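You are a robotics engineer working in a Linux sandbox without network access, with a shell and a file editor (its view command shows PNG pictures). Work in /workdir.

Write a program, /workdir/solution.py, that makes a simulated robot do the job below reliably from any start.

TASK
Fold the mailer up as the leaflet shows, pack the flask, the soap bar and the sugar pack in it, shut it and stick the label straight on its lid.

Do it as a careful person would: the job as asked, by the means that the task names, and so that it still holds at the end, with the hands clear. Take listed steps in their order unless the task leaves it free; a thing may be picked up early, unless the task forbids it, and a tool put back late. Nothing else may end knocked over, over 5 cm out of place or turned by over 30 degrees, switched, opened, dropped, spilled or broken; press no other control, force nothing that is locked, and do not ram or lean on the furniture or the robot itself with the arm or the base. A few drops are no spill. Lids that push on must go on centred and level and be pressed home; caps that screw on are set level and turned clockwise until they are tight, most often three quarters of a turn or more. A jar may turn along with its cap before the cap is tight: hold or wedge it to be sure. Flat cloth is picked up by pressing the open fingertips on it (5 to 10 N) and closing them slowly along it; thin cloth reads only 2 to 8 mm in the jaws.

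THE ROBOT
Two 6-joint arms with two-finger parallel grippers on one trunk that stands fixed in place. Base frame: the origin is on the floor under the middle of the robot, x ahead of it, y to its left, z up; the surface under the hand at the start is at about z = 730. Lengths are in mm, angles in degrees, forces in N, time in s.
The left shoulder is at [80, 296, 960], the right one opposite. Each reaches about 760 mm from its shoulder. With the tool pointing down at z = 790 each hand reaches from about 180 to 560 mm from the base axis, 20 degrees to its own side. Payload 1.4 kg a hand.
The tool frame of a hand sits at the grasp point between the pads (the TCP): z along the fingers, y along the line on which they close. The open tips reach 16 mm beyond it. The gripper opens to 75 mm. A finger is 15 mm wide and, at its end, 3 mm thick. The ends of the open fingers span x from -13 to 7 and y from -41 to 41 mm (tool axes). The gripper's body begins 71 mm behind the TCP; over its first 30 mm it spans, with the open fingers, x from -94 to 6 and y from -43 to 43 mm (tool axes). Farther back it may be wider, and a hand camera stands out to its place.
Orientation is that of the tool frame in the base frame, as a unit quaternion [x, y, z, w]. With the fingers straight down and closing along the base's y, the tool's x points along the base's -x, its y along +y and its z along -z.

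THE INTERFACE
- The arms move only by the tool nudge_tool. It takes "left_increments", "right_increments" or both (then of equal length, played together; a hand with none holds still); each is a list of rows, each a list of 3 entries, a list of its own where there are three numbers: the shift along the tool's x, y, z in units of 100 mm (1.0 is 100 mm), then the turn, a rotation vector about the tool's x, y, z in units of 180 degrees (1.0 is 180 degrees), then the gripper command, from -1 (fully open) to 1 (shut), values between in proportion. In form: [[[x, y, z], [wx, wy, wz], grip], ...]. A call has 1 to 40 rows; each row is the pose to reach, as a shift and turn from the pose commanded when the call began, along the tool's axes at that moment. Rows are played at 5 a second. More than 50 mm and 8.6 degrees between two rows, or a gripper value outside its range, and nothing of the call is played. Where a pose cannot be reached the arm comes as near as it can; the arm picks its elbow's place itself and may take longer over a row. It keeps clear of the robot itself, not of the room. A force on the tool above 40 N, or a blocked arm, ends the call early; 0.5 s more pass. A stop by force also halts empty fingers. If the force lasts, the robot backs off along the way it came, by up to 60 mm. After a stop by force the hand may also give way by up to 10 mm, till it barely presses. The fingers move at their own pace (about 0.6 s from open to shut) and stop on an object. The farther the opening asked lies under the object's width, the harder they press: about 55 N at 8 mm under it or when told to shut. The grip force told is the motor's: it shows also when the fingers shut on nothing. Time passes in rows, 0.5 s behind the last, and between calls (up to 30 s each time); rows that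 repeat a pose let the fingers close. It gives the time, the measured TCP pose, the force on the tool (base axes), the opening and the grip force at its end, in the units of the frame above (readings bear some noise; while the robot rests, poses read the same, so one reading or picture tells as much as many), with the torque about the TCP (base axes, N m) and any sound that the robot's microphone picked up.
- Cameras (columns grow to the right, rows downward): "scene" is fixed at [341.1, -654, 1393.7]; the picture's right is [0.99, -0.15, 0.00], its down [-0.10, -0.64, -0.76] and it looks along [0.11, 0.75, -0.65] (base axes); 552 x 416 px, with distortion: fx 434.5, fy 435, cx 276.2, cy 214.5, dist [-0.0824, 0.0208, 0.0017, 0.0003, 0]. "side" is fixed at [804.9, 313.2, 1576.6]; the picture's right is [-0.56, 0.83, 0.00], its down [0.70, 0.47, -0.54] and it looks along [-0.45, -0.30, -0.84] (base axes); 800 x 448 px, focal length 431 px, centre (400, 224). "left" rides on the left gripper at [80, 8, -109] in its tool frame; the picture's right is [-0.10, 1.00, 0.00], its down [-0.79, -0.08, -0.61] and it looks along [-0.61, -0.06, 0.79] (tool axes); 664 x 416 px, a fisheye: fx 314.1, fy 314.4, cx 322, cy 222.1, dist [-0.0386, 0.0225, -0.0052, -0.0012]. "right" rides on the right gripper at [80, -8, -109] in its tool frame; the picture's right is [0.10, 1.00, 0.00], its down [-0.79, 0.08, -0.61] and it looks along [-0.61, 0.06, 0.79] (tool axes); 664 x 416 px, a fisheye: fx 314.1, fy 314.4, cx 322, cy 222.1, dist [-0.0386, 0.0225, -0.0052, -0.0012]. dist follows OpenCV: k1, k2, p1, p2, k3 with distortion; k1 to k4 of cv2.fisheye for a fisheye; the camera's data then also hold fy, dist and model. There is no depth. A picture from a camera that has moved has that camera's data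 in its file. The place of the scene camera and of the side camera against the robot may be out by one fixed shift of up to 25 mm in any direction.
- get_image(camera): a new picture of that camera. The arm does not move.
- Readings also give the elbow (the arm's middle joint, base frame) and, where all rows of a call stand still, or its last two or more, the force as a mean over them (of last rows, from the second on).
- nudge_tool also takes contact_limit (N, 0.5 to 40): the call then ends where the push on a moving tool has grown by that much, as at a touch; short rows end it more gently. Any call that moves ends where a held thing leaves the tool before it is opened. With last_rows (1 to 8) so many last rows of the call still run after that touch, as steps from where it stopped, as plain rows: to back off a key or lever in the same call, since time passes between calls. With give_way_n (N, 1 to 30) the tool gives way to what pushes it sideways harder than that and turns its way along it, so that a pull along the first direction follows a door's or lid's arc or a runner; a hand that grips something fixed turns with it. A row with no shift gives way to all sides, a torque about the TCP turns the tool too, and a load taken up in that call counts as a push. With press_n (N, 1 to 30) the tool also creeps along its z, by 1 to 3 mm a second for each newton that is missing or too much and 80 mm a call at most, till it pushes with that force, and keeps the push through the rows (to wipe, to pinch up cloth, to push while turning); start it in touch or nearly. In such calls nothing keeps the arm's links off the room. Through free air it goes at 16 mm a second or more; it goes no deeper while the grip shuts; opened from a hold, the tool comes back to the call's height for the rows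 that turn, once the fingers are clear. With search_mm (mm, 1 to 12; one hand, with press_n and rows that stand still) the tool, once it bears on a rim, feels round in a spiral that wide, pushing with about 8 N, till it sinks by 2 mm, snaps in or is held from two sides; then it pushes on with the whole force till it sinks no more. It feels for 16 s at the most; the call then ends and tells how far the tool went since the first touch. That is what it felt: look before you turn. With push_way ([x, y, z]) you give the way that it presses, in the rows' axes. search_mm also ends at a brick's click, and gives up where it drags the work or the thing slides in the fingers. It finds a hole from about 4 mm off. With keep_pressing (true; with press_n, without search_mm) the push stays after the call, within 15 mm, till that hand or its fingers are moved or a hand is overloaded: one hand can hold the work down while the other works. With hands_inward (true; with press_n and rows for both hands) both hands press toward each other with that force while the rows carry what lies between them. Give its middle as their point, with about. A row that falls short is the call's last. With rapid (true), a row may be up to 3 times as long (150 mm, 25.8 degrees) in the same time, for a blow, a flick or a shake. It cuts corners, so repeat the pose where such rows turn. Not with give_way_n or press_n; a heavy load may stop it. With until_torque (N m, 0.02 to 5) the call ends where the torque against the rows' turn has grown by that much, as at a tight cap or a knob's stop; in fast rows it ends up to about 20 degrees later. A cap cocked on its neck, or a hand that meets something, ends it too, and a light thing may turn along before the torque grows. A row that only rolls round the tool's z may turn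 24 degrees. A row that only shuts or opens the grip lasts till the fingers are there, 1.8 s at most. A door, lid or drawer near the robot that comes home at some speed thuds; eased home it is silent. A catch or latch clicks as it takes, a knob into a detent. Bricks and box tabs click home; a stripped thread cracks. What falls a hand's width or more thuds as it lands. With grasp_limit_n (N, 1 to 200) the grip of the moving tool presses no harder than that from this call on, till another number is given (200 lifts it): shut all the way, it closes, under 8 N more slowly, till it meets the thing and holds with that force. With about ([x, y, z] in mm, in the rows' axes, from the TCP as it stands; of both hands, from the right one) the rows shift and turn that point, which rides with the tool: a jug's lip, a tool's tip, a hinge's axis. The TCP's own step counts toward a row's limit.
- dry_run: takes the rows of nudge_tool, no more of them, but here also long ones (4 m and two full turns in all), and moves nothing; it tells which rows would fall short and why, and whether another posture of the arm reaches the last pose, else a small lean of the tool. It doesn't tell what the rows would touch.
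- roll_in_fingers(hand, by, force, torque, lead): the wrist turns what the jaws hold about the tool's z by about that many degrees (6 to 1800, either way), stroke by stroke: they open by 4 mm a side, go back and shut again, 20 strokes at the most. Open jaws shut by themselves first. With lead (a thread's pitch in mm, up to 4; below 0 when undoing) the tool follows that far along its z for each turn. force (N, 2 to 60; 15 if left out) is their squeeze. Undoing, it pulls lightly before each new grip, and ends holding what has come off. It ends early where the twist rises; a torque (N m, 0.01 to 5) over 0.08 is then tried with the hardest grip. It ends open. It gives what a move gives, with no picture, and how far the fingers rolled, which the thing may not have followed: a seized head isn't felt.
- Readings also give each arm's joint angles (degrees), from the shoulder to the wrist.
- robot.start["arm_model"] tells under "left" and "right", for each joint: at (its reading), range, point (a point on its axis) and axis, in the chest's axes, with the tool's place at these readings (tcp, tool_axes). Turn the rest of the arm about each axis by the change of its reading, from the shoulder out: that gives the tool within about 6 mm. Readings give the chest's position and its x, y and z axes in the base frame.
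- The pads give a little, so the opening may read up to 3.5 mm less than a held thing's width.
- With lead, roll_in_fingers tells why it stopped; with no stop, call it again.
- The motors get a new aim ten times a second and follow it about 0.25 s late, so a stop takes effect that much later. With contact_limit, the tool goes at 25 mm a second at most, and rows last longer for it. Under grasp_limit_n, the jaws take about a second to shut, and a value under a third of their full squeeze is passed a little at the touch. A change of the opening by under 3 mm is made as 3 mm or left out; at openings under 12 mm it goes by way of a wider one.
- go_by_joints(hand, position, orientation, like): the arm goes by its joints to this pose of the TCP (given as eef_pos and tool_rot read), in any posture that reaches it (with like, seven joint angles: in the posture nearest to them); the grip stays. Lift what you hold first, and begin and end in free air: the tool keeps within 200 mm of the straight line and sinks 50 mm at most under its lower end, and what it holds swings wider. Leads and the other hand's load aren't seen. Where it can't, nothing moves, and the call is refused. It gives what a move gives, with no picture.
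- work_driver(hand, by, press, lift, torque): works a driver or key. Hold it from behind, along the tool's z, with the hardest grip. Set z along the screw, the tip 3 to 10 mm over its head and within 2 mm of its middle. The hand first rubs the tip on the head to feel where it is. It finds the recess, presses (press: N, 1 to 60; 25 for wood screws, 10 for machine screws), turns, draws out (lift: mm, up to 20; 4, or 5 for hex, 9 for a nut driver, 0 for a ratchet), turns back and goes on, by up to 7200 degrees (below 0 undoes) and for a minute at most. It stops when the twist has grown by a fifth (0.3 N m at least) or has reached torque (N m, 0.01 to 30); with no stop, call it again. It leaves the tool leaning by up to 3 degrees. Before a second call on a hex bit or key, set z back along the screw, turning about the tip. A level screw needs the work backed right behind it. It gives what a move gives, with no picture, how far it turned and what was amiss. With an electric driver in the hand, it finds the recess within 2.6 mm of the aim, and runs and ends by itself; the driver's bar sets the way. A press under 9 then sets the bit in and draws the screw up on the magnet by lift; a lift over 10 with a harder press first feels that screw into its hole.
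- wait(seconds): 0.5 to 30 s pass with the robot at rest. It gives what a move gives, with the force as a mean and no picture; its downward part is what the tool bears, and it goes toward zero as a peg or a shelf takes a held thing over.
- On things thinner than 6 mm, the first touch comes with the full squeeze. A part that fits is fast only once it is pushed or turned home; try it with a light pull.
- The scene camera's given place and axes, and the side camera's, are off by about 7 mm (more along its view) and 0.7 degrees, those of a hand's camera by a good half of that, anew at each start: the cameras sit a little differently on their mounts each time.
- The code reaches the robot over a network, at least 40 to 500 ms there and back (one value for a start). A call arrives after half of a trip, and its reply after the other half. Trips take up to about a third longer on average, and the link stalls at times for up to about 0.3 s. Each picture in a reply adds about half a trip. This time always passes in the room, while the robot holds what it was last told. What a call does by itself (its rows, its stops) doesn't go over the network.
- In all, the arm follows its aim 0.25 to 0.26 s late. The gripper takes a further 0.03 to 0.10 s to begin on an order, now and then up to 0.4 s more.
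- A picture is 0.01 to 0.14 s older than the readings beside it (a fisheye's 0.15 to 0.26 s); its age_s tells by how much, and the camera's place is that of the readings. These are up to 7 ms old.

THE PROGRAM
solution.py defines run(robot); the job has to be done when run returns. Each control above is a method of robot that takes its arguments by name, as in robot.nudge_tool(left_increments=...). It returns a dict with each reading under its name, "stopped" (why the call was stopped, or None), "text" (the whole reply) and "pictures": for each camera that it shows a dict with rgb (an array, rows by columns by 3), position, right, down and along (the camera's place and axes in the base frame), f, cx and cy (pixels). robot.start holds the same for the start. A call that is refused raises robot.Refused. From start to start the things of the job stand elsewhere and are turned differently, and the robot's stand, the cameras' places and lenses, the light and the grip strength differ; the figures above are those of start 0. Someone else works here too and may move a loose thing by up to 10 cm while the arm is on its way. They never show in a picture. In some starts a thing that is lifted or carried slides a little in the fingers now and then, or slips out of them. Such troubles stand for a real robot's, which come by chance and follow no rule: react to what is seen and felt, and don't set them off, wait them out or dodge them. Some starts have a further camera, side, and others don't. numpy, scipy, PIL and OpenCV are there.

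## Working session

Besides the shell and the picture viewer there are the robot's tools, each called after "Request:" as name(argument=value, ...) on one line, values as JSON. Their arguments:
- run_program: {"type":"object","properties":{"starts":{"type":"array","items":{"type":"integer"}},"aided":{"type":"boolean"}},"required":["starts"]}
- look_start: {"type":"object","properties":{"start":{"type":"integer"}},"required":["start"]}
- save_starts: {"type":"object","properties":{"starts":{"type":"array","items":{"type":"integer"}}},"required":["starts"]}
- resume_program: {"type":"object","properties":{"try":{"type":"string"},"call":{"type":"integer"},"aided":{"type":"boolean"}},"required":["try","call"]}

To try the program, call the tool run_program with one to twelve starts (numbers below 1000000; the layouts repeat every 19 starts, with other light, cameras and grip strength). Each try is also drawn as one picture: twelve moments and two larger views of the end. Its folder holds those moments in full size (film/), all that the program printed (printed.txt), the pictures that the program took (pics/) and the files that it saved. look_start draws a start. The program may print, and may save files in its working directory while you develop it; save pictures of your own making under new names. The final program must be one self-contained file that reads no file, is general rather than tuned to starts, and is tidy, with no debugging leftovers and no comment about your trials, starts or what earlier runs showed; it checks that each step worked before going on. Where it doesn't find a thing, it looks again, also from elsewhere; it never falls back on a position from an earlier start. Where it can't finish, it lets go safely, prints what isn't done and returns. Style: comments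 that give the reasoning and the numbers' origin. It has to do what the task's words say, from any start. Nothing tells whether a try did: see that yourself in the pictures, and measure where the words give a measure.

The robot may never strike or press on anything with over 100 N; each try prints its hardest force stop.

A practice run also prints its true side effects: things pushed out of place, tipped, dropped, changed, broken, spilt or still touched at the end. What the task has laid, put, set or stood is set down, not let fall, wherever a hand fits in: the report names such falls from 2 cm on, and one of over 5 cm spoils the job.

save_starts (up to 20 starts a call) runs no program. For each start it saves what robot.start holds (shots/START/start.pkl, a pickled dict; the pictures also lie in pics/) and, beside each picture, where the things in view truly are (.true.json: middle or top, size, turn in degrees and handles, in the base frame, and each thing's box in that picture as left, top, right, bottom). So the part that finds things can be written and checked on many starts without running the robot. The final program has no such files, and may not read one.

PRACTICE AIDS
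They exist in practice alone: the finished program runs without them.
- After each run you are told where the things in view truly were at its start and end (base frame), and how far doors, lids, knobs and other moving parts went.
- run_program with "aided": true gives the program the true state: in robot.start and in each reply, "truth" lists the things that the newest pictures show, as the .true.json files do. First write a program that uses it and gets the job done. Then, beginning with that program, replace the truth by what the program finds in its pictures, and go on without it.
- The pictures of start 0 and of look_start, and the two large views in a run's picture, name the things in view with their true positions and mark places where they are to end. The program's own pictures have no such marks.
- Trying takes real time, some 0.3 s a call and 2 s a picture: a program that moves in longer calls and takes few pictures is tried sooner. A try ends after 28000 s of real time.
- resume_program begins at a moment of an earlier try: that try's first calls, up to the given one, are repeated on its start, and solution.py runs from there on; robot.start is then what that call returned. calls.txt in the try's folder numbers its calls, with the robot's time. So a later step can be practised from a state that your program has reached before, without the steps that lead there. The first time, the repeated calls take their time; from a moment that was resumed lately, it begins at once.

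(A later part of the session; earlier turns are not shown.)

```bash
cd /workdir && cat > /tmp/a.py <<'EOF'
import sys,re; sys.path.insert(0,'/workdir/tools')
from lib import *
for run in (27,29):
    L=log(run); b=bot_from(run,'end'); n,k,r,ex=L[-1]
    print(r['text'][:900] if run==29 else '')
    q={h:np.array(r[h+'_joint angles'])[Arm.USED] for h in HANDS}
    for nm,qr in (('read',q['right']),('told',ex['right']['told'])):
        l=balls(b.arms['left'],q['left'],75); rr=balls(b.arms['right'],qr,r['right_grip_width'])
        D=cdist(l[:,:3],rr[:,:3])-l[:,3:]-rr[:,3]; i,j=np.unravel_index(D.argmin(),D.shape)
        print(nm,D.min(),apply(inv(b.arms['left'].read_pose(q['left'])),l[i,:3]).round(),apply(inv(b.arms['right'].read_pose(qr)),rr[j,:3]).round(), qr)
    for h in HANDS: print(h,b.arms[h].true_pose(q[h])[:3,3]-b.arms[h].read_pose(q[h])[:3,3], gap(b.arms[h].true_pose(q[h]),b.arms[h].read_pose(q[h])))
EOF
python3 /tmp/a.py
```

```text
read 9.359241921450558 [-72.  43. -46.] [-94.  43. -85.] [ 37.4  36.1 118.7   1.7  68.6 -42.3]
told 28.29027589779399 [ -88.   19. -166.] [ -55.   35. -270.] [ 37.66  42.16 121.79   9.05  72.24 -41.96]
left [ 3.14 -5.43 -0.87] (np.float64(6.330141872643774), np.float64(3.3151594041929533))
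right [ 7.54 -0.58  3.54] (np.float64(8.348774132649924), np.float64(3.0209093211085123))
time: 98.4
left_eef_pos: [253.6, 92.8, 811.9]
left_tool_rot: [0.699, 0.712, 0.057, 0.021]
left_force: [-0.7, 2.9, 3.0]
left_moment: [0.0, 0.13, 0.07]
left_grip_width: 74.9
left_grip_force: 0.1
left_joint angles: [55.9, 21.1, 0.0, 121.2, 36.5, 96.9, -33.1]
left_elbow: [125.0, 205.0, 1206.0]
left hand out of reach, approached as far as the arm can: row 21 (row 21: the arm would meet the other arm; short by 15.0 mm and 4.0 degrees)
right_eef_pos: [393.2, 37.8, 743.4]
right_tool_rot: [-0.618, 0.739, 0.267, 0.008]
right_force: [-0.9, -0.2, 19.3]
right_moment: [0.11, 0.08, -0.01]
right_grip_width: 0.0
right_grip_force: 39.6
right_joint angles: [38.1, 68.2, 0.0, 54.7, 57.1, 59.0, -41.8]
right_elbow: [269.0, -136.1, 1058.0]
left joints allow a turn about the tool's z of: [10.0, 0.0]
chest position: [-0.2, -0.1, 959.9]
chest axes: [[1.0, 0.0, 0.0002], [0.0, 1.0, 0.0], [-0.0002, 0.0, 1.0]]
read 44.813857698712724 [ -84.   26. -166.] [  16.  138. -271.] [ 38.1  68.2  54.7  57.1  59.  -41.8]
told 33.19855788857615 [ -84.   26. -166.] [  27.  143. -292.] [ 38.28  74.86  57.65  53.4   66.18 -43.37]
left [ 2.66 -5.46 -0.93] (np.float64(6.1446853412786435), np.float64(3.2655371274352913))
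right [ 9.55 -1.33  3.75] (np.float64(10.349632332998205), np.float64(3.3901065147886147))
```

```bash
cd /workdir && cat > /tmp/a.py <<'EOF'
import sys,re; sys.path.insert(0,'/workdir/tools')
from lib import *
L=log(29); b=bot_from(29,'end'); n,k,r,ex=L[-1]
q={h:np.array(r[h+'_joint angles'])[Arm.USED] for h in HANDS}
for h in HANDS:
    T,p,a=b.arms[h].chain(q[h]); print(h,p.round())
print(len(k['left_increments']), [np.round(np.r_[x[0],x[1]]*[100,100,100,180,180,180]) for x in k['left_increments'][-6:]])
st=pickle.load(open('shots/12/start.pkl','rb')); 
B=np.vstack([balls(b.arms[h],np.array(st[h+'_joint angles'])[Arm.USED],75) for h in HANDS])
ims=[]
for c in ('scene','side'):
    p=Picture(st['pictures'][c]); im=cv2.resize(p.rgb,None,fx=2,fy=2)
    for x in B[B[:,3]>0]:
        uv,ok=p.project(x[:3][None]); cv2.circle(im,tuple((uv[0]*2).astype(int)),int(2*x[3]*p.f[0]/np.linalg.norm(x[:3]-p.T[:3,3])),(255,255,0),1)
    ims.append(im[:640,:700] if c=='scene' else im[:640,600:1500])
save(sheet(ims,2))
EOF
python3 /tmp/a.py
```

```text
left [[  60.  300.  919.]
 [  71.  283.  960.]
 [ 125.  205. 1206.]
 [ 235.   41. 1049.]
 [ 258.    7.  976.]
 [ 240.   42.  940.]]
right [[  60. -300.  919.]
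 [  76. -288.  960.]
 [ 269. -136. 1058.]
 [ 456.   11.  975.]
 [ 487.   35.  901.]
 [ 445.   25.  871.]]
24 [array([  16., -274.,  130.,  -10.,   -7.,   82.]), array([  18., -287.,  135.,  -11.,   -7.,   87.]), array([  18., -305.,  137.,  -11.,   -9.,   92.]), array([  23., -317.,  143.,  -12.,   -9.,   96.]), array([  23., -317.,  143.,  -12.,   -9.,   96.]), array([  23., -317.,  143.,  -12.,   -9.,   96.])]
```

View /workdir/v/a.png

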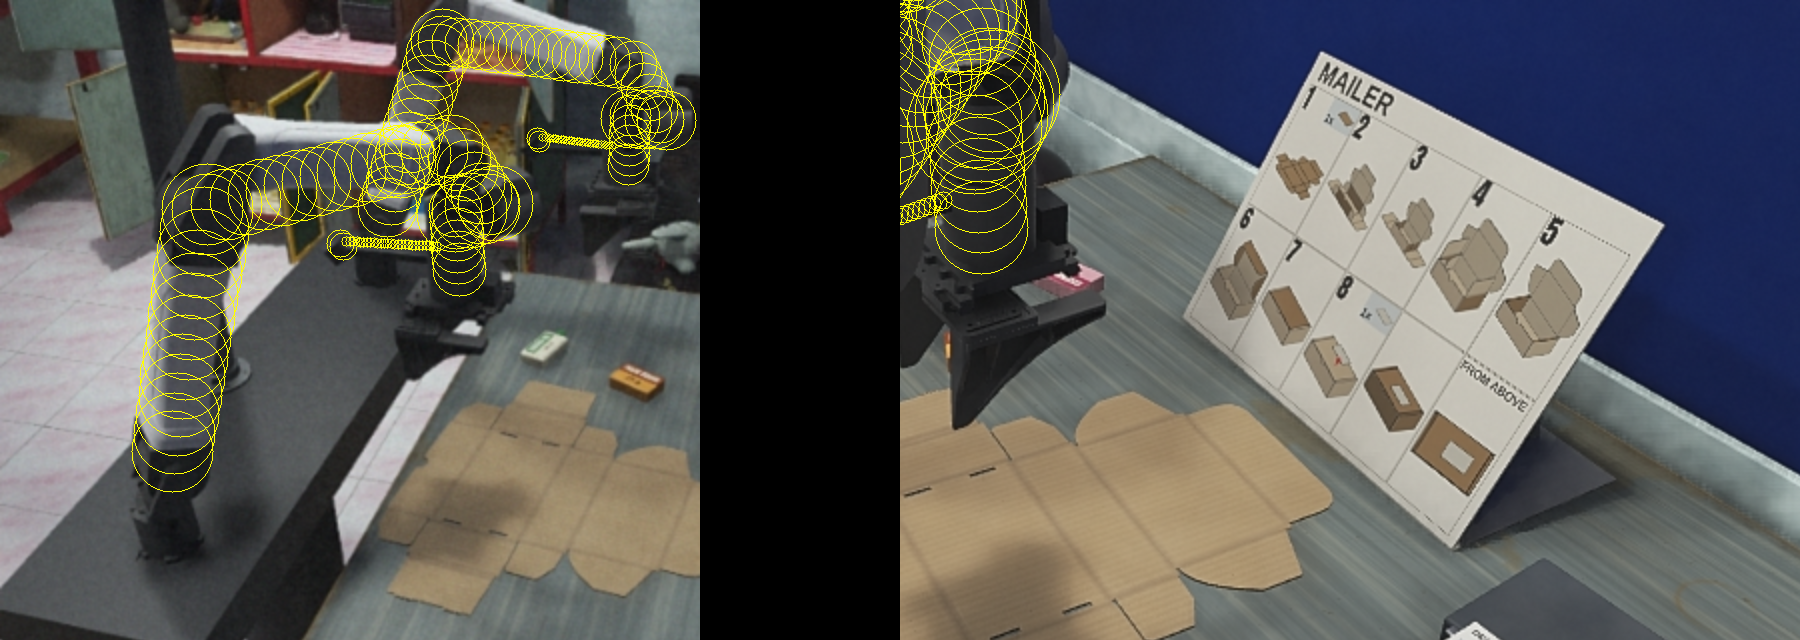

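```bash
cd /workdir && python3 - <<'EOF'
s=open('src/shape.py').read()
s=s.replace("tool, p, _ = arm.chain(q)","tool, p, axes = arm.chain(q)")
s=s.replace("    fore = p[3] + unit(p[2] - p[3]) * 20\n","    along = unit(p[3] - p[2])\n    knuckle = p[2] + 55 * along + 50 * np.cross(along, axes[2])       # the forearm is cranked upwards\n")
s=s.replace("rod(fore, p[2], 36), rod(p[2], p[1], 45)","rod(p[3], knuckle, 38),\n                       rod(knuckle, p[2], 42), rod(p[2], p[1], 45)")
open('src/shape.py','w').write(s)
EOF
python3 tools/guard.py | head -4;python3 tools/guard.py | sed -n '/free/,$p' | head -4; cat > /tmp/b.py <<'EOF'
import sys,re; sys.path.insert(0,'/workdir/tools')
from lib import *
for run in (29,):
    L=log(run); b=bot_from(run,'end'); n,k,r,ex=L[-1]
    q={h:np.array(r[h+'_joint angles'])[Arm.USED] for h in HANDS}
    for nm,qr in (('read',q['right']),('told',ex['right']['told'])):
        l=balls(b.arms['left'],q['left'],75); rr=balls(b.arms['right'],qr,r['right_grip_width'])
        D=cdist(l[:,:3],rr[:,:3])-l[:,3:]-rr[:,3]; i,j=np.unravel_index(D.argmin(),D.shape)
        print(nm,D.min(),l[i],rr[j], rr[-30:,2].max())
EOF
python3 /tmp/b.py
```

```text
[-28.55 -24.83 -10.95  -2.27   4.75  16.42  58.91] [-63.8  -33.73 -10.84]
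59 [ -64.  -43. -166.] 42.0 [-36.  40. -60.] 0.0 [75  0]
35 [ -56.   46. -166.] 42.0 [-77.  43. -85.] 0.0 [0 0]
27 [ -91.   -3. -166.] 42.0 [-94.  40. -60.] 0.0 [0 0]
free
-64 [ -75.   14. -199.] 34.0 [ -88.  -17. -166.] 42.0 [75 75]
-59 [ -57.   46. -166.] 42.0 [ -47.   24. -236.] 38.0 [0 0]
-38 [ -25.   36. -346.] 38.0 [ -13.   -1. -243.] 38.0 [75 75]
read 61.13692076239528 [262.64   0.61 976.12  42.  ] [ 371.07  -56.18 1046.4    38.  ] 1087.098176388982
told 42.653013031504955 [262.64   0.61 976.12  42.  ] [ 364.36  -59.89 1008.33   38.  ] 1046.1664087462
```

```bash
cd /workdir && python3 - <<'EOF'
import sys; sys.path.insert(0,'/workdir/tools')
from lib import *
rows=log(29)[-1][1]['left_increments']
s=open('/workdir/exp/g2.py').read()
s=s[:s.index("    for k in range(260)")]+f"""    M = b.tracker.M; R1 = rot('x', -25) @ axes(lean(180, 25), [1, 0, 0])
    hold(b, 'right', M, (-22, 50), R1, [pose([330, -300, 900], ori(60, 10))], opening=0)
    d.dry_run(left_increments={[[np.round(r[0],4).tolist(),np.round(r[1],4).tolist(),r[2]] for r in rows]})
    unhold(b, 'right', M, (-22, 50), R1)
    for j in range(8):
        c = np.array([rng.uniform(350, 420), rng.uniform(-30, 30), 830])
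        B = rnd('right', c)[0]; b.anchor('right', B); a = b.arms['right']; B = a.read_pose(a.told)
        for k in range(25):
            A = rnd('left', c + [rng.uniform(-100, 80), 0, rng.uniform(-60, 50)])[0]
            ask('hands', [pose([0, 340, 0]) @ A, A], None, [rng.choice([0, 75]), 0]); out[-1] += (a.told.copy(),)
    pickle.dump(out, open('guard.pkl', 'wb'))
"""
open('/workdir/exp/g3.py','w').write(s)
EOF
python3 tools/build.py g3 7 cal
```

```text
resume 007_start12 call 32
```

Request:
resume_program(try="007_start12", call=32)

```text
start 12: the program ran to its end; ended at 225 s after 222 calls; force stops 0; side effects: none; picture: runs/030_start12/film.png
truly, at the start (base frame, mm): mailer middle [333.0, 29.0, 731.0], turned -96.0 degrees; flask middle [311.0, 352.0, 740.0], turned 73.0 degrees; mailer inside top [337.0, 28.0, 733.0], turned -96.0 degrees; soap bar middle [614.0, 364.0, 740.0], turned 105.0 degrees; sugar pack middle [465.0, 290.0, 740.0], turned -25.0 degrees; label middle [519.0, -341.0, 805.0], turned -88.0 degrees; mailer left inner wall middle [355.0, 231.0, 731.0], turned to 0.0 degrees (shut 90.0, open 0.0); mailer right front ear middle [231.0, -87.0, 731.0], turned to -0.0 degrees (shut 90.0, open 0.0); mailer right outer wall middle [318.0, -106.0, 731.0], turned to -0.0 degrees (shut 90.0, open 0.0); mailer front wall middle [243.0, 38.0, 731.0], turned to 0.0 degrees (shut 90.0, open 0.0); mailer left wall top middle [351.0, 197.0, 731.0], turned to 0.0 degrees (shut 90.0, open 0.0); mailer right wall top middle [315.0, -140.0, 731.0], turned to 0.0 degrees (shut 90.0, open 0.0); mailer right inner wall middle [311.0, -174.0, 731.0], turned to 0.0 degrees (shut 90.0, open 0.0); mailer left outer wall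 middle [347.0, 163.0, 731.0], turned to -0.0 degrees (shut 90.0, open 0.0); mailer right back ear middle [408.0, -106.0, 731.0], turned to 0.0 degrees (shut 90.0, open 0.0); mailer back wall middle [423.0, 19.0, 731.0], turned to -0.0 degrees (shut 90.0, open 0.0)
truly, at the end (base frame, mm): mailer middle [333.0, 29.0, 732.0], turned -96.0 degrees; flask middle [311.0, 352.0, 740.0], turned 73.0 degrees; mailer inside top [337.0, 28.0, 733.0], turned -96.0 degrees; soap bar middle [614.0, 364.0, 740.0], turned 105.0 degrees; sugar pack middle [465.0, 290.0, 740.0], turned -25.0 degrees; label middle [519.0, -341.0, 805.0], turned -88.0 degrees; mailer back wall middle [423.0, 19.0, 731.0], turned to 0.0 degrees (shut 90.0, open 0.0); mailer right back ear middle [408.0, -106.0, 732.0], turned to 0.0 degrees (shut 90.0, open 0.0); mailer right outer wall middle [318.0, -106.0, 732.0], turned to 0.0 degrees (shut 90.0, open 0.0); mailer front wall middle [243.0, 38.0, 732.0], turned to -0.0 degrees (shut 90.0, open 0.0); mailer lid middle [511.0, 9.0, 731.0], turned to -0.0 degrees (shut 90.0, open 0.0); mailer left back ear middle [435.0, 144.0, 732.0], turned to 0.0 degrees (shut 90.0, open 0.0); mailer left outer wall middle [347.0, 163.0, 732.0], turned to 0.0 degrees (shut 90.0, open 0.0); mailer right wall top middle [315.0, -140.0, 732.0], turned to -0.0 degrees (shut 90.0, open 0.0); mailer right front ear middle [231.0, -87.0, 731.0], turned to -0.0 degrees (shut 90.0, open 0.0); mailer right lid wing middle [500.0, -105.0, 731.0], turned to 0.0 degrees (shut 90.0, open 0.0)
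truly, parts that move: mailer left inner wall turns from 90 (shut) to 0 (open) degrees: 0 at the start, 0 to 0 on the way, 0 at the end; mailer right front ear turns from 90 (shut) to 0 (open) degrees: -0 at the start, -0 to -0 on the way, -0 at the end; mailer right outer wall turns from 90 (shut) to 0 (open) degrees: -0 at the start, -0 to -0 on the way, 0 at the end; mailer front wall turns from 90 (shut) to 0 (open) degrees: 0 at the start, 0 to 0 on the way, -0 at the end; mailer left wall top turns from 90 (shut) to 0 (open) degrees: 0 at the start, 0 to 0 on the way, -0 at the end; mailer right wall top turns from 90 (shut) to 0 (open) degrees: 0 at the start, 0 to 0 on the way, -0 at the end; mailer right inner wall turns from 90 (shut) to 0 (open) degrees: 0 at the start, 0 to 0 on the way, -0 at the end; mailer left outer wall turns from 90 (shut) to 0 (open) degrees: -0 at the start, -0 to -0 on the way, 0 at the end
```

```bash
cd /workdir && cut -c1-260 runs/030_start12/log.txt; cat > tools/guard2.py <<'EOF'
import sys,re; sys.path.insert(0,'/workdir/tools')
from lib import *
b=bot_from(7,'cal'); g=pickle.load(open('/workdir/runs/030_start12/guard.pkl','rb'))
def B(h,T,o):
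    a=b.arms[h]; q=a.solve(T,a.told,a.read_pose)[0]; return balls(a,q,o),a.read_pose(q)
res=[];free=[]
for kind,Ls,Rs,o,t,qr in g:
    if 'row 1' in t or ('short' in t and 'other arm' not in t): continue
    m={h:float(x) for h,x in re.findall(r'(left|right) hand would.*?short by ([\d.]+) mm',t)}
    (l,Tl),r,Tr=B('left',between(Ls[1],Ls[0],m.get('left',0)/340),o[0]),balls(b.arms['right'],qr,0),b.arms['right'].read_pose(qr)
    D=cdist(l[:,:3],r[:,:3])-l[:,3:]-r[:,3]; i,j=np.unravel_index(D.argmin(),D.shape)
    (res if m else free).append((D.min(),apply(inv(Tl),l[i,:3]).round(),l[i,3],apply(inv(Tr),r[j,:3]).round(),r[j,3],o[0]))
print(len(res),np.percentile([r[0] for r in res],[0,5,25,50,75,95,100]),np.percentile([r[0] for r in free],[0,5,25]))
res.sort(key=lambda r:-r[0])
for r in res[:10]+res[-4:]: print(round(r[0]),*r[1:])
EOF
python3 tools/guard2.py
```

```text
[36] ODD None ['left hand would fall short: row 21 (row 21: the arm would meet the other arm; short by 16.0 mm and 4.0 degrees; another posture of the arm reaches the last pose)']
[54] MARK end
135 [-28.25 -14.53  -1.96   1.86   8.04  18.98  31.61] [-41.12 -11.3   -0.55]
32 [-11. -42. -77.] 0.0 [ -91.    3. -166.] 42.0 0
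27 [-86. -43. -85.] 0.0 [ -86.  -22. -166.] 42.0 0
24 [ -49.   12. -239.] 38.0 [ -84.   25. -166.] 42.0 0
20 [ -32.    0. -239.] 38.0 [ -64.   43. -166.] 42.0 0
20 [ -25.   -2. -238.] 38.0 [ -84.   25. -166.] 42.0 0
20 [ -84.  -25. -166.] 42.0 [ -84.   25. -166.] 42.0 0
19 [ -58.  -11. -210.] 34.0 [ -86.  -22. -166.] 42.0 75
19 [ -45.   48. -166.] 42.0 [ -87.  -19. -166.] 42.0 75
19 [ -25.    6. -238.] 38.0 [ -84.   25. -166.] 42.0 0
19 [-94. -17. -85.] 0.0 [ -86.  -22. -166.] 42.0 75
-19 [  89.    9. -121.] 16.0 [ -44.    0. -100.] 30.0 0
-19 [-41. -53. -27.] 0.0 [ -44.   -0. -100.] 30.0 75
-21 [-61. -58. -39.] 0.0 [ -44.   -0. -100.] 30.0 75
-28 [-84. -63. -52.] 0.0 [ -44.    0. -114.] 30.0 75
```

```bash
cd /workdir && python3 - <<'EOF'
s=open('tools/mock.py').read()
s=s.replace("        v={'arms':g['distance'](B['left'][::3],B['right'][::3])-35}",
"""        C={h:g['balls'](a,commands[h][i] if h in commands else a.told,openings[h][i] if h in commands else a.opening) for h,a in s.arms.items()}
        thin=lambda x:np.vstack([x[x[:,3]==0][::4],x[x[:,3]>0]])
        v={'arms':g['distance'](thin(B['left']),thin(B['right']))-15,'guard':g['distance'](thin(C['left']),thin(C['right']))-35}""")
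s=s.replace("x=B[h]; v['plat '+h]=np.min(np.maximum(x[:,0]-x[:,3]-175,x[:,2]-x[:,3]-905)[x[:,0]>-999][:-14])","x=C[h]; v['plat '+h]=np.min(np.maximum(x[:,0]-x[:,3]-168,x[:,2]-x[:,3]-900)[:-14]); x=B[h]")
open('tools/mock.py','w').write(s)
s=open('exp/p10.py').read()
s=s.replace("P = [-25, 0]","P = [-25, 30]").replace("opening=0)\n    R =","opening=0, force=14)\n    R =").replace("(8, -131, 8), T(8, -131, -1), speed=6)","(8, -131, 10), T(8, -131, 2), speed=6)")
s=s.replace("T(8, -122.5, -1)","T(8, -122.5, 2)").replace("-59 - r * c, r * s, o)","-59 - r * c, r * s + 3, o)")
open('exp/p10.py','w').write(s)
EOF
python3 tools/build.py p10 7 cal && python3 tools/mock.py
```

```text
resume 007_start12 call 32
call 35 [825] {'plat left': -9}
call 36 [826] {'plat left': -7}
call 46 [829] {'guard': -4}
call 52 [831] {'plat left': -2}
call 58 [833] {'plat left': -4}
mock ok, calls 64
```

Request:
resume_program(try="007_start12", call=32, aided=true)

```text
start 12: the program ran to its end; ended at 224 s after 64 calls; force stops 0; side effects: po box is still touched; picture: runs/031_start12/film.png
truly, at the start (base frame, mm): mailer middle [333.0, 29.0, 731.0], turned -96.0 degrees; flask middle [311.0, 352.0, 740.0], turned 73.0 degrees; mailer inside top [337.0, 28.0, 733.0], turned -96.0 degrees; soap bar middle [614.0, 364.0, 740.0], turned 105.0 degrees; sugar pack middle [465.0, 290.0, 740.0], turned -25.0 degrees; label middle [519.0, -341.0, 805.0], turned -88.0 degrees; mailer left inner wall middle [355.0, 231.0, 731.0], turned to 0.0 degrees (shut 90.0, open 0.0); mailer right front ear middle [231.0, -87.0, 731.0], turned to -0.0 degrees (shut 90.0, open 0.0); mailer right outer wall middle [318.0, -106.0, 731.0], turned to -0.0 degrees (shut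 90.0, open 0.0); mailer front wall middle [243.0, 38.0, 731.0], turned to 0.0 degrees (shut 90.0, open 0.0); mailer left wall top middle [351.0, 197.0, 731.0], turned to 0.0 degrees (shut 90.0, open 0.0); mailer right wall top middle [315.0, -140.0, 731.0], turned to 0.0 degrees (shut 90.0, open 0.0); mailer right inner wall middle [311.0, -174.0, 731.0], turned to 0.0 degrees (shut 90.0, open 0.0); mailer left outer wall middle [347.0, 163.0, 731.0], turned to -0.0 degrees (shut 90.0, open 0.0); mailer right back ear middle [408.0, -106.0, 731.0], turned to 0.0 degrees (shut 90.0, open 0.0); mailer back wall middle [423.0, 19.0, 731.0], turned to -0.0 degrees (shut 90.0, open 0.0)
truly, at the end (base frame, mm): mailer middle [333.0, 29.0, 731.0], turned -96.0 degrees; flask middle [311.0, 352.0, 740.0], turned 73.0 degrees; mailer inside top [337.0, 29.0, 733.0], turned -96.0 degrees; soap bar middle [614.0, 364.0, 740.0], turned 105.0 degrees; sugar pack middle [465.0, 290.0, 740.0], turned -25.0 degrees; label middle [519.0, -341.0, 805.0], turned -88.0 degrees; mailer right outer wall middle [319.0, -105.0, 731.0], turned to 0.0 degrees (shut 90.0, open 0.0); mailer right back ear middle [409.0, -106.0, 732.0], turned to 0.0 degrees (shut 90.0, open 0.0); mailer back wall middle [424.0, 19.0, 731.0], turned to 0.0 degrees (shut 90.0, open 0.0); mailer right wall top middle [316.0, -140.0, 732.0], turned to -0.0 degrees (shut 90.0, open 0.0); mailer left outer wall middle [348.0, 163.0, 732.0], turned to -0.0 degrees (shut 90.0, open 0.0); mailer right front ear middle [231.0, -87.0, 732.0], turned to 0.0 degrees (shut 90.0, open 0.0); mailer front wall middle [244.0, 39.0, 732.0], turned to -0.0 degrees (shut 90.0, open 0.0); mailer left front ear middle [258.0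, 164.0, 732.0], turned to 0.0 degrees (shut 90.0, open 0.0); mailer right inner wall middle [312.0, -174.0, 732.0], turned to -0.0 degrees (shut 90.0, open 0.0); mailer left wall top middle [351.0, 198.0, 732.0], turned to -0.0 degrees (shut 90.0, open 0.0)
truly, parts that move: mailer left inner wall turns from 90 (shut) to 0 (open) degrees: 0 at the start, 0 to 0 on the way, -0 at the end; mailer right front ear turns from 90 (shut) to 0 (open) degrees: -0 at the start, -0 to -0 on the way, 0 at the end; mailer right outer wall turns from 90 (shut) to 0 (open) degrees: -0 at the start, -0 to -0 on the way, 0 at the end; mailer front wall turns from 90 (shut) to 0 (open) degrees: 0 at the start, 0 to 0 on the way, -0 at the end; mailer left wall top turns from 90 (shut) to 0 (open) degrees: 0 at the start, 0 to 0 on the way, -0 at the end; mailer right wall top turns from 90 (shut) to 0 (open) degrees: 0 at the start, 0 to 0 on the way, -0 at the end; mailer right inner wall turns from 90 (shut) to 0 (open) degrees: 0 at the start, 0 to 0 on the way, -0 at the end; mailer left outer wall turns from 90 (shut) to 0 (open) degrees: -0 at the start, -0 to -0 on the way, -0 at the end
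```

```bash
cd /workdir && cut -c1-260 runs/031_start12/log.txt
```

```text
[40] in [ -23.5 -121.5    3.7] [-3.4  0.1  2.3] M[333.0, 29.0, 732.0] -96.0 t0 
[42] 8 [-14.2 -87.7  22.1] [-1.8 -0.3 -4.6] M[333.0, 29.0, 732.0] -96.0 t0 
[44] 16 [-16.7 -87.4  27.7] [-5.3  1.8  0.8] M[333.0, 29.0, 732.0] -96.0 t0 
[46] 25 [-19.7 -85.1  33.5] [-4.   2.   1.2] M[333.0, 29.0, 732.0] -96.0 t0 
[48] 35 [-20.9 -80.7  39.3] [-6.7  1.4  1.9] M[333.0, 29.0, 732.0] -96.0 t0 
[52] free [ -24.4 -125.2   39.7] [ 5.  -1.7 -2.5] M[333.0, 29.0, 732.0] -96.0 t0 
[62] 90 [-71.4 -58.6  50.5] [-5.4  2.1  0.6] M[333.0, 29.0, 731.0] -96.0 t0 
[65] 130 [-70.4 -27.1  42.1] [-5.   1.1  1.4] M[333.0, 29.0, 731.0] -96.0 t0 
[65] MARK 130
[67] 145 [-75.  -26.5  26.6] [-6.3  1.3  1.9] M[333.0, 29.0, 731.0] -96.0 t0 
[69] 160 [-74.2 -22.2  14.3] [-6.2  1.4  2.9] M[333.0, 29.0, 731.0] -96.0 t0 
[71] 170 [-76.4 -23.    6.6] [-3.4  1.9  4. ] M[333.0, 29.0, 731.0] -96.0 t0 
[74] 180 [-76.6 -23.1   5.5] [-6.7  3.1 13.5] M[333.0, 29.0, 731.0] -96.0 t0 
[79] free [-67.1 -84.7  96.6] [-0.8  2.2 -3.9] M[333.0, 29.0, 731.0] -96.0 t0 
[81] later [-67.1 -84.7  96.6] [-0.8  2.2 -3.9] M[333.0, 29.0, 731.0] -96.0 t0 
[81] MARK stand
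[84] ('back', 70) [-69.  -71.9  54.3] [ 5.1 -0.7 -1.4] M[333.0, 29.0, 731.0] -96.0 t0 
[86] free [-73.3 -20.1  89.8] [-2.3 -1.4 -3.5] M[333.0, 29.0, 731.0] -96.0 t0 
[89] ('back', 50) [-69.5 -88.   46.2] [ 6.1 -0.7 -2.7] M[333.0, 29.0, 731.0] -96.0 t0 
[91] free [-70.7 -21.1  90.4] [-1.2  0.  -2.7] M[333.0, 29.0, 731.0] -96.0 t0 
[94] ('back', 25) [ -72.  -103.    23.9] [3.2 0.6 2.7] M[333.0, 29.0, 731.0] -96.0 t0 
[96] free [-69.6 -20.7  92.7] [-3.7 -0.5 -3.8] M[333.0, 29.0, 731.0] -96.0 t0 
[96] MARK end
```

```bash
cd /workdir && cat > /tmp/a.py <<'EOF'
import sys,re; sys.path.insert(0,'/workdir/tools')
from lib import *
for i,(n,k,r,ex) in enumerate(log(25)[34:42]):
    print(n,len(r.get('truth') or []),[t.get('now') for t in r.get('truth') or [] if t['name']=='mailer front wall'], list(r.get('pictures',{})), r.get('time'))
print([t for t in r['truth'] if t['name'] in('mailer','mailer front wall')])
EOF
python3 /tmp/a.py; cut -c1-200 runs/022_start12/log.txt | head -12; cut -c1-200 runs/015_start12/log.txt | head; cat exp/p4.py
```

```text
get_image 16 [0.0] ['left'] None
nudge_tool 16 [0.0] [] 131.7
get_image 16 [0.0] ['left'] None
nudge_tool 16 [7.6] [] 134.5
get_image 16 [7.6] ['left'] None
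nudge_tool 16 [0.1] [] 137.8
get_image 16 [0.1] ['left'] None
nudge_tool 16 [0.0] [] 141.0
[{'name': 'mailer', 'centre': [325.0, 25.0, 732.0], 'size': [206.0, 118.0, 3.0], 'yaw': -95.0, 'tilt': 0, 'foot_top_z': [730.0, 733.0]}, {'name': 'mailer front wall', 'centre': [235.0, 34.0, 732.0], 'moves': 'turns', 'axis': [0.09, 1.0, 0.0], 'pivot': [266.0, 31.0, 731.0], 'now': 0.0, 'shut_open': [90.0, 0.0]}]
[40] in [-235.3    1.1   -0.4] [1.  3.1 3.1] M[333.0, 29.0, 731.0] -96.0 t0 
[40] MARK in
[42] 8 [-233.3    0.6    9.3] [-0.1  5.7 -3.8] M[333.0, 29.0, 731.0] -96.0 t0 liw=1.5 low=2.8 lwt=1.7
[44] 16 [-231.9    1.1   16.8] [ 0.2  5.6 -2.5] M[333.0, 29.0, 731.0] -96.0 t0 liw=3.4 low=4.1 lwt=3.7
[46] 25 [-229.8    0.6   26. ] [-5.2  7.4  1.2] M[333.0, 28.0, 731.0] -96.0 t0 liw=6.0 low=5.5 lwt=6.4
[48] 35 [-226.2    0.5   35.4] [-6.2  8.   3.1] M[333.0, 28.0, 731.0] -96.0 t0 liw=10.0 low=6.1 lwt=10.4
[51] 45 [-220.5    1.5   45.1] [-5.1  9.6  2.8] M[333.0, 28.0, 731.0] -96.0 t0 liw=14.1 low=6.8 lwt=14.6
[54] 55 [-194.1    1.3   45.9] [-5.7  4.8  1.7] M[333.0, 28.0, 731.0] -96.0 t0 liw=-1.6 lwt=5.9
[57] 65 [-180.1    4.8   46.4] [-6.   4.   1.3] M[333.0, 28.0, 731.0] -96.0 t0 liw=-1.6 lwt=5.9
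[61] free [-213.9    3.9  102.6] [ 3.8 -4.2 -0.9] M[333.0, 28.0, 731.0] -96.0 t0 liw=-1.6 lwt=5.9
[63] later [-213.9    3.9  102.6] [ 3.8 -4.2 -0.9] M[333.0, 28.0, 731.0] -96.0 t0 liw=-1.6 lwt=5.9
[63] MARK free
[38] down 74.9 0.0 [-52.7 -55.8   3.6] [ -52.8 -130.6   -1. ] [-0.3  2.9 13.7] M[333.0, 29.0, 731.0] -96.0 t0 fw=0 lfe=-0 liw=0 low=-0 lwt=0 rbe=0 rfe=-0 riw=0 row=-0 rwt=0
[38] MARK down
[41] (-4, 69) 69.1 0.3 [-53.4 -59.5   2.4] [ -53.3 -128.5   -0.8] [-4.1  4.3  8.6] M[333.0, 29.0, 731.0] -96.0 t0 fw=0 lfe=-0 liw=0 low=-0 lwt=0 rbe=0 rfe=-0 riw=0 row=-0 rwt=0
[44] (-4, 64) 63.4 0.1 [-53.2 -61.9   1.5] [ -53.3 -125.2   -1. ] [-5.2  5.3 10. ] M[332.0, 29.0, 732.0] -96.0 t0 fw=0 lfe=0 liw=-0 low=0 lwt=-0 rbe=0 rfe=0 riw=-0 row=0 rwt=0
[47] (2, 61) 59.8 0.0 [-52.  -59.6   2.2] [ -51.3 -119.3    5.2] [-6.3  4.5  8.1] M[334.0, 28.0, 732.0] -96.0 t0 bw=-0 fw=0 lfe=0 liw=-0 low=0 lwt=-0 rfe=0 riw=-0 row=0 rwt=-0
[50] (8, 58) 59.8 0.0 [-52.5 -59.7   2. ] [ -52.  -118.7   11.7] [-5.4  4.4  7.5] M[334.0, 28.0, 732.0] -96.0 t0 bw=-0 fw=0 lfe=0 liw=-0 low=0 lwt=-0 rfe=0 riw=-0 row=0 rwt=0
[53] (14, 55) 56.6 0.0 [-53.4 -60.    2.4] [ -52.8 -114.5   17.7] [-5.1  3.6  7.1] M[334.0, 28.0, 732.0] -96.0 t0 bw=-0 fw=0 lfe=0 liw=-0 low=0 lwt=-0 rfe=0 riw=-0 row=0 rwt=-0
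[56] (20, 52) 53.4 0.1 [-53.5 -60.9   2.8] [ -52.9 -110.5   22.5] [-6.7  2.6  5.9] M[334.0, 28.0, 732.0] -96.0 t0 bw=-0 fw=0 lfe=0 liw=-0 low=0 lwt=-0 rfe=0 riw=-0 row=0 rwt=-0
def experiment(d):
    b = d.restore(); tr = b.tracker; M = tr.M; look = looker(d, b); L = b.arms['left']
    RH = M[:3,:3].T @ ori(60, 35)
    b.go('right', pose([330, -200, 900], ori(30, 0)), hand_at(M, [80, 0, 30], RH), opening=0)
    b.go('right', hand_at(M, [80, 0, 8], RH), hand_at(M, [80, 0, 1], RH), speed=5); b.go('right', hand_at(M, [80, 0, 1], RH), push=[0, 0, -12], hold=4); d.say(where(b, 'right', M), b.arms['right'].force, d.angles())
    R = axes([0, 0, -1], [0, -1, 0])
    def T(lean, X, Z): return hand_at(M, [X, 0, Z], rot('y', -lean) @ R)
    def st(tag):
        b.picture('left'); a = d.angles(); b.picture('scene')
        d.say(tag, where(b, 'left', M), L.force, a)
    lean = 50
    b.go('left', T(lean, -250, 40), opening=0)
    b.go('left', T(lean, -248, 8), T(lean, -248, -1), speed=6); st((lean, 'down'))
    b.go('left', T(lean, -226, -1), speed=3); st((lean, 'in2'))
    b.go('left', T(lean, -222, 12), speed=3); st((lean, 'up'))
    b.go('left', T(lean, -200, 12), speed=4); st((lean, 'under'))
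    b.go('left', T(lean, -160, 8), speed=6); st((lean, 'under2'))
    d.mark('under')
    def arc(t): return T(np.interp(t, [0, 70, 140, 180], [50, 50, 0, 0]), -103.3 - 50 * np.cos(np.radians(t)), 1.5 + 50 * np.sin(np.radians(t)))
    now = 10
    for top in (60, 90, 120, 150):
        b.go('left', *[arc(t) for t in np.arange(now, top + 1, 10)], speed=10); st((top, 'held'))
        now = max(10, top - 70)
        b.go('left', *[arc(t) for t in np.arange(top, now - 1, -10)], speed=10); st((top, 'free'))
    d.wait(seconds=20); st('later')
```

```bash
cd /workdir && cat > exp/p11.py <<'EOF'
def experiment(d):
    b = d.restore(); tr = b.tracker; M = tr.M; L = b.arms['left']
    R1 = rot('x', -15) @ axes(lean(170, 38), [1, 0, 0])
    hold(b, 'right', M, (-15, 52), R1, [pose([330, -300, 900], ori(60, 10))], opening=0, force=14)
    R = axes([0, 0, -1], [-1, 0, 0]); sgn = -np.sign(R[1, 1]); L.contact = [0, sgn * 37.5, 16]
    def T(ln, Y, Z, o=75): return hand_at(M, [-45, Y, Z], rot('x', ln) @ R, [0, sgn * o / 2, 16])
    def fw(): return d.truth['mailer front wall']['now']
    def arc(t, r, ln): c, s = cs(t); return T(ln, -59 - r * c, r * s)
    def F(t, f): c, s = cs(t); return M[:3, :3] @ (f * np.array([0, c, -s]))
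    b.go('left', pose([330, 250, 900], ori(-20, 0)), T(8, -131, 50), opening=75); b.picture('left'); d.mark('ready')
    for ln, f in ((0, 4), (8, 4), (-8, 4), (8, 7), (15, 4), (3, 2)):
        b.go('left', T(ln, -132, 20), T(ln, -131, 6), speed=10); b.go('left', T(ln, -130, -1), speed=4)
        b.go('left', T(ln, -123, -1), speed=3, push=[0, 0, -2]); b.go('left', T(ln, -123, -1), push=F(0, f) + [0, 0, -2])
        out = [where(b, 'left', M, L.contact)[1:].tolist()]
        for t in (0.5, 2, 4, 6, 9, 12, 15, 18):
            b.go('left', arc(t, 64, ln), speed=2, push=F(t, f), hold=1)
            p = where(b, 'left', M, L.contact); out.append((float(p[1]), float(p[2]), fw()))
            if p[1] > -105: break
        d.say(ln, f, *out)
        b.go('left', arc(t, 64, ln), push=[0, 0, 0]); b.go('left', T(ln, -135, 30)); d.say(d.angles())
EOF
python3 tools/build.py p11 7 cal && python3 tools/mock.py | sort -k4 -u
```

```text
resume 007_start12 call 32
mock ok, calls 89
call 38 [822] {'guard': -10}
call 99 [826] {'guard': -11}
call 100 [826] {'guard': -12}
call 63 [830] {'guard': -14}
call 79 [822] {'guard': -15, 'plat left': -4}
call 109 [823] {'guard': -16}
call 39 [823] {'guard': -18}
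call 113 [826] {'guard': -19}
call 50 [830] {'guard': -2, 'plat left': 0}
call 55 [826] {'guard': -20}
call 57 [826] {'guard': -21}
call 60 [826] {'guard': -22}
call 59 [826] {'guard': -23}
call 91 [830] {'guard': -24}
call 49 [830] {'guard': -26}
call 42 [826] {'guard': -28}
call 40 [823] {'guard': -29}
call 107 [822] {'guard': -3, 'plat left': -6}
call 44 [826] {'guard': -31}
call 82 [823] {'guard': -32}
call 46 [826] {'guard': -33}
call 45 [826] {'guard': -34}
call 67 [823] {'guard': -36}
call 68 [823] {'guard': -42}
call 69 [826] {'guard': -46}
call 70 [826] {'guard': -47}
call 71 [826] {'guard': -49}
call 72 [826] {'guard': -50}
call 73 [826] {'guard': -52}
call 75 [826] {'guard': -53}
call 76 [826] {'guard': -54}
call 105 [830] {'guard': -5}
call 37 [822] {'guard': -7}
call 96 [823] {'guard': -8, 'plat left': -2}
call 53 [823] {'guard': -9}
call 94 [822] {'plat left': -10}
call 93 [822] {'plat left': -12}
call 106 [830] {'plat left': -14}
call 52 [822] {'plat left': -1}
call 120 [830] {'plat left': -3}
call 35 [820] {'plat left': -4}
call 64 [830] {'plat left': -7}
```

```bash
cd /workdir && cat > exp/p12.py <<'EOF'
def experiment(d):
    b = d.restore(); tr = b.tracker; M = tr.M; look = looker(d, b); L = b.arms['left']
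    def prise(h, name, edge, out, xdir, grip, down, tops, back=70):
        A = b.arms[h]; out = np.array([*out, 0.]); edge = np.array([*edge, 0.]); R = axes([0, 0, -1], [*xdir, 0]); s = -np.sign(R[:, 1] @ out)
        ax = np.cross(out, [0, 0, 1.])
        def T(a, o, Z): return hand_at(M, edge - out * back + [0, 0, Z], from_rotvec(ax * np.radians(a)) @ R, [0, s * o / 2, 16])
        def st():
            i, o = [where(b, h, M, [0, k * A.width / 2, 16]) for k in (s, -s)]
            return f"({(i - edge) @ out:.1f} {(o - edge) @ out:.1f} z{o[2]:.1f} w{A.width} f{A.squeeze} a{d.truth['mailer ' + name]['now']})"
        b.go(h, T(0, 75, 40), opening=75); b.picture(h); b.go(h, T(-2, 75, 15), T(-2, 75, 3), speed=6)
        A.contact = [0, s * 37.5, 16]
        b.go(h, T(-3, 75, 3), push=[0, 0, -down]); o = [st()]
        b.go(h, T(-3, 69, 3), opening=0, grasp_limit_n=grip, hold=6); o.append(st())
        w = A.width if A.width > 40 else 68
        for a in tops:
            b.go(h, T(a, w, 3), speed=6, hold=1); o.append(st())
            if A.width < w - 12: break
        b.go(h, T(a, 75, 3), opening=75, push=[0, 0, 0], hold=3); b.go(h, T(a / 2, 75, 40)); d.say(name, grip, down, *o, d.angles())
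    b.go('left', pose([330, 250, 900], ori(-20, 0)))
    steps = (0, 3, 6, 9, 12, 15, 19, 24, 30)
    prise('left', 'front wall', (-50, -123), (0, -1), (-1, 0), 4, 8, steps)
    prise('left', 'front wall', (-50, -123), (0, -1), (-1, 0), 10, 16, steps)
    prise('left', 'left back ear', (-156.5, 86), (-1, 0), (0, -1), 4, 8, steps, 66)
    prise('left', 'left back ear', (-156.5, 86), (-1, 0), (0, -1), 10, 16, steps, 66)
EOF
python3 tools/build.py p12 7 cal && python3 tools/mock.py | sort -k4 -u | head
```

```text
resume 007_start12 call 32

    b.go(h, T(-3, 75, 3), push=[0, 0, -down]); o = [st()]
  File "solution.py", line 819, in st
  File "solution.py", line 822, in prise
call 36 [822, 831] {'plat left': -3}
call 44 [822, 832] {'plat left': -13}
call 47 [828, 832] {'plat left': -2}
  File "solution.py", line 833, in experiment
KeyError: 'mailer left back ear'
    prise('left', 'left back ear', (-156.5, 86), (-1, 0), (0, -1), 4, 8, steps, 66)
```

Request:
resume_program(try="007_start12", call=32, aided=true)

```text
start 12: the program ran to its end; ended at 114 s after 16 calls; force stops 0; side effects: po box is still touched; picture: runs/032_start12/film.png
truly, at the start (base frame, mm): mailer middle [333.0, 29.0, 731.0], turned -96.0 degrees; flask middle [311.0, 352.0, 740.0], turned 73.0 degrees; mailer inside top [337.0, 28.0, 733.0], turned -96.0 degrees; soap bar middle [614.0, 364.0, 740.0], turned 105.0 degrees; sugar pack middle [465.0, 290.0, 740.0], turned -25.0 degrees; label middle [519.0, -341.0, 805.0], turned -88.0 degrees; mailer left inner wall middle [355.0, 231.0, 731.0], turned to 0.0 degrees (shut 90.0, open 0.0); mailer right front ear middle [231.0, -87.0, 731.0], turned to -0.0 degrees (shut 90.0, open 0.0); mailer right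 outer wall middle [318.0, -106.0, 731.0], turned to -0.0 degrees (shut 90.0, open 0.0); mailer front wall middle [243.0, 38.0, 731.0], turned to 0.0 degrees (shut 90.0, open 0.0); mailer left wall top middle [351.0, 197.0, 731.0], turned to 0.0 degrees (shut 90.0, open 0.0); mailer right wall top middle [315.0, -140.0, 731.0], turned to 0.0 degrees (shut 90.0, open 0.0); mailer right inner wall middle [311.0, -174.0, 731.0], turned to 0.0 degrees (shut 90.0, open 0.0); mailer left outer wall middle [347.0, 163.0, 731.0], turned to -0.0 degrees (shut 90.0, open 0.0); mailer right back ear middle [408.0, -106.0, 731.0], turned to 0.0 degrees (shut 90.0, open 0.0); mailer back wall middle [423.0, 19.0, 731.0], turned to -0.0 degrees (shut 90.0, open 0.0)
truly, at the end (base frame, mm): mailer middle [330.0, 28.0, 731.0], turned -96.0 degrees; flask middle [311.0, 352.0, 740.0], turned 73.0 degrees; mailer inside top [334.0, 28.0, 733.0], turned -96.0 degrees; soap bar middle [614.0, 364.0, 740.0], turned 105.0 degrees; sugar pack middle [465.0, 290.0, 740.0], turned -25.0 degrees; label middle [519.0, -341.0, 805.0], turned -88.0 degrees; mailer front wall middle [240.0, 37.0, 732.0], turned to 0.0 degrees (shut 90.0, open 0.0); mailer left front ear middle [254.0, 163.0, 732.0], turned to 0.0 degrees (shut 90.0, open 0.0); mailer left outer wall middle [344.0, 162.0, 732.0], turned to 0.0 degrees (shut 90.0, open 0.0); mailer left wall top middle [347.0, 197.0, 732.0], turned to -0.0 degrees (shut 90.0, open 0.0); mailer left inner wall middle [351.0, 231.0, 732.0], turned to -0.0 degrees (shut 90.0, open 0.0); mailer right front ear middle [228.0, -88.0, 732.0], turned to 0.0 degrees (shut 90.0, open 0.0); mailer back wall middle [420.0, 19.0, 731.0], turned to -0.0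 degrees (shut 90.0, open 0.0); mailer left back ear middle [432.0, 144.0, 732.0], turned to 0.0 degrees (shut 90.0, open 0.0); mailer right outer wall middle [316.0, -106.0, 732.0], turned to 0.0 degrees (shut 90.0, open 0.0); mailer right wall top middle [313.0, -141.0, 732.0], turned to -0.0 degrees (shut 90.0, open 0.0)
truly, parts that move: mailer left inner wall turns from 90 (shut) to 0 (open) degrees: 0 at the start, 0 to 0 on the way, -0 at the end; mailer right front ear turns from 90 (shut) to 0 (open) degrees: -0 at the start, -0 to -0 on the way, 0 at the end; mailer right outer wall turns from 90 (shut) to 0 (open) degrees: -0 at the start, -0 to -0 on the way, 0 at the end; mailer front wall turns from 90 (shut) to 0 (open) degrees: 0 at the start, 0 to 8.8 on the way, 0 at the end; mailer left wall top turns from 90 (shut) to 0 (open) degrees: 0 at the start, 0 to 0 on the way, -0 at the end; mailer right wall top turns from 90 (shut) to 0 (open) degrees: 0 at the start, 0 to 0 on the way, -0 at the end; mailer right inner wall turns from 90 (shut) to 0 (open) degrees: 0 at the start, 0 to 0 on the way, 0 at the end; mailer left outer wall turns from 90 (shut) to 0 (open) degrees: -0 at the start, -0 to -0 on the way, 0 at the end
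```

```bash
cd /workdir && cut -c1-600 runs/032_start12/log.txt
```

```text
[44] front wall 4 8 (-65.9 9.0 z-0.9 w74.9 f0.0 a0.0) (-62.8 1.2 z-0.5 w64.0 f4.7 a0.0) (-63.2 0.5 z3.3 w63.7 f4.6 a3.5) (-63.2 0.4 z6.3 w63.7 f4.5 a6.1) (-63.4 -0.1 z9.9 w63.7 f2.9 a8.8) (-60.4 -13.7 z10.7 w47.4 f0.0 a0.0) M[330.0, 28.0, 732.0] -96.0 t0 
[48] ODD None ["left hand out of reach, approached as far as the arm can: row 4 (row 4: the arm would meet the robot's body; short by 9.0 mm and 2.0 degrees)"]
[48]   File "solution.py", line 832, in experiment
    prise('left', 'front wall', (-50, -123), (0, -1), (-1, 0), 10, 16, steps)
  File "solution.py", line 723, in call
    if s.strict and name != 'dry_run' and 'out of reach' in r['text']: raise RuntimeError('guard')
RuntimeError: guard
[48] MARK end
```

```bash
cd /workdir && cat > exp/p12.py <<'EOF'
def experiment(d):
    b = d.restore(); tr = b.tracker; M = tr.M; look = looker(d, b); L = b.arms['left']
    R = axes([0, 0, -1], [0, -1, 0]); b.go('left', pose([330, 250, 900], ori(-20, 0)))
    hold(b, 'left', M, (0, 40), R, force=8, opening=75); b.go('left', hand_at(M, [0, 95, 4], R), speed=8); unhold(b, 'left', M, (0, 95), R)
    i = tr.block['mailer']; p = apply(M, [0, 50, 0]); tr.expect(i[0], p[0], 8); tr.expect(i[1], p[1], 8); tr.expect(i[5], tr.x[i[5]], 3)
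    b.go('left', pose([380, 60, 900], ori(-35, 0))); look('left'); look('scene'); look('left'); M = tr.M; d.say(d.angles()); d.mark('moved')
    def prise(h, name, edge, out, xdir, grip, down, tops, back=70):
        A = b.arms[h]; out = np.array([*out, 0.]); edge = np.array([*edge, 0.]); R = axes([0, 0, -1], [*xdir, 0]); s = -np.sign(R[:, 1] @ out)
        ax = np.cross(out, [0, 0, 1.])
        def T(a, o, Z): return hand_at(M, edge - out * back + [0, 0, Z], from_rotvec(ax * np.radians(a)) @ R, [0, s * o / 2, 16])
        def st():
            i, o = [where(b, h, M, [0, k * A.width / 2, 16]) for k in (s, -s)]
            return f"({(i - edge) @ out:.1f} {(o - edge) @ out:.1f} z{o[2]:.1f} w{A.width} f{A.squeeze} a{d.truth.get('mailer ' + name, {}).get('now')})"
        b.go(h, T(0, 75, 40), opening=75); b.picture(h); b.go(h, T(-2, 75, 15), T(-2, 75, 3), speed=6)
        A.contact = [0, s * 37.5, 16]
        b.go(h, T(-3, 75, 3), push=[0, 0, -down]); o = [st()]
        b.go(h, T(-3, back + 1, 3), opening=0, grasp_limit_n=grip, hold=6); o.append(st())
        w = A.width if A.width > 40 else 68
        for a in tops:
            b.go(h, T(a, w, 3), speed=6, hold=1); o.append(st())
            if A.width < w - 12: break
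        b.go(h, T(a, w, 3), push=[0, 0, 0]); b.go(h, T(a, w, 3), opening=75, hold=3); b.go(h, T(a / 2, 75, 40)); d.say(name, grip, down, *o, d.angles())
    steps = (0, 4, 8, 11, 14, 17, 20, 25, 30)
    prise('left', 'left back ear', (-156.5, 86), (-1, 0), (0, -1), 4, 8, steps, 67)
    prise('left', 'left back ear', (-156.5, 86), (-1, 0), (0, -1), 10, 16, steps, 67)
    prise('left', 'front wall', (-50, -123), (0, -1), (-1, 0), 10, 16, steps, 71)
EOF
python3 tools/build.py p12 7 cal && python3 tools/mock.py | head -20
```

```text
resume 007_start12 call 32
mock ok, calls 38
```

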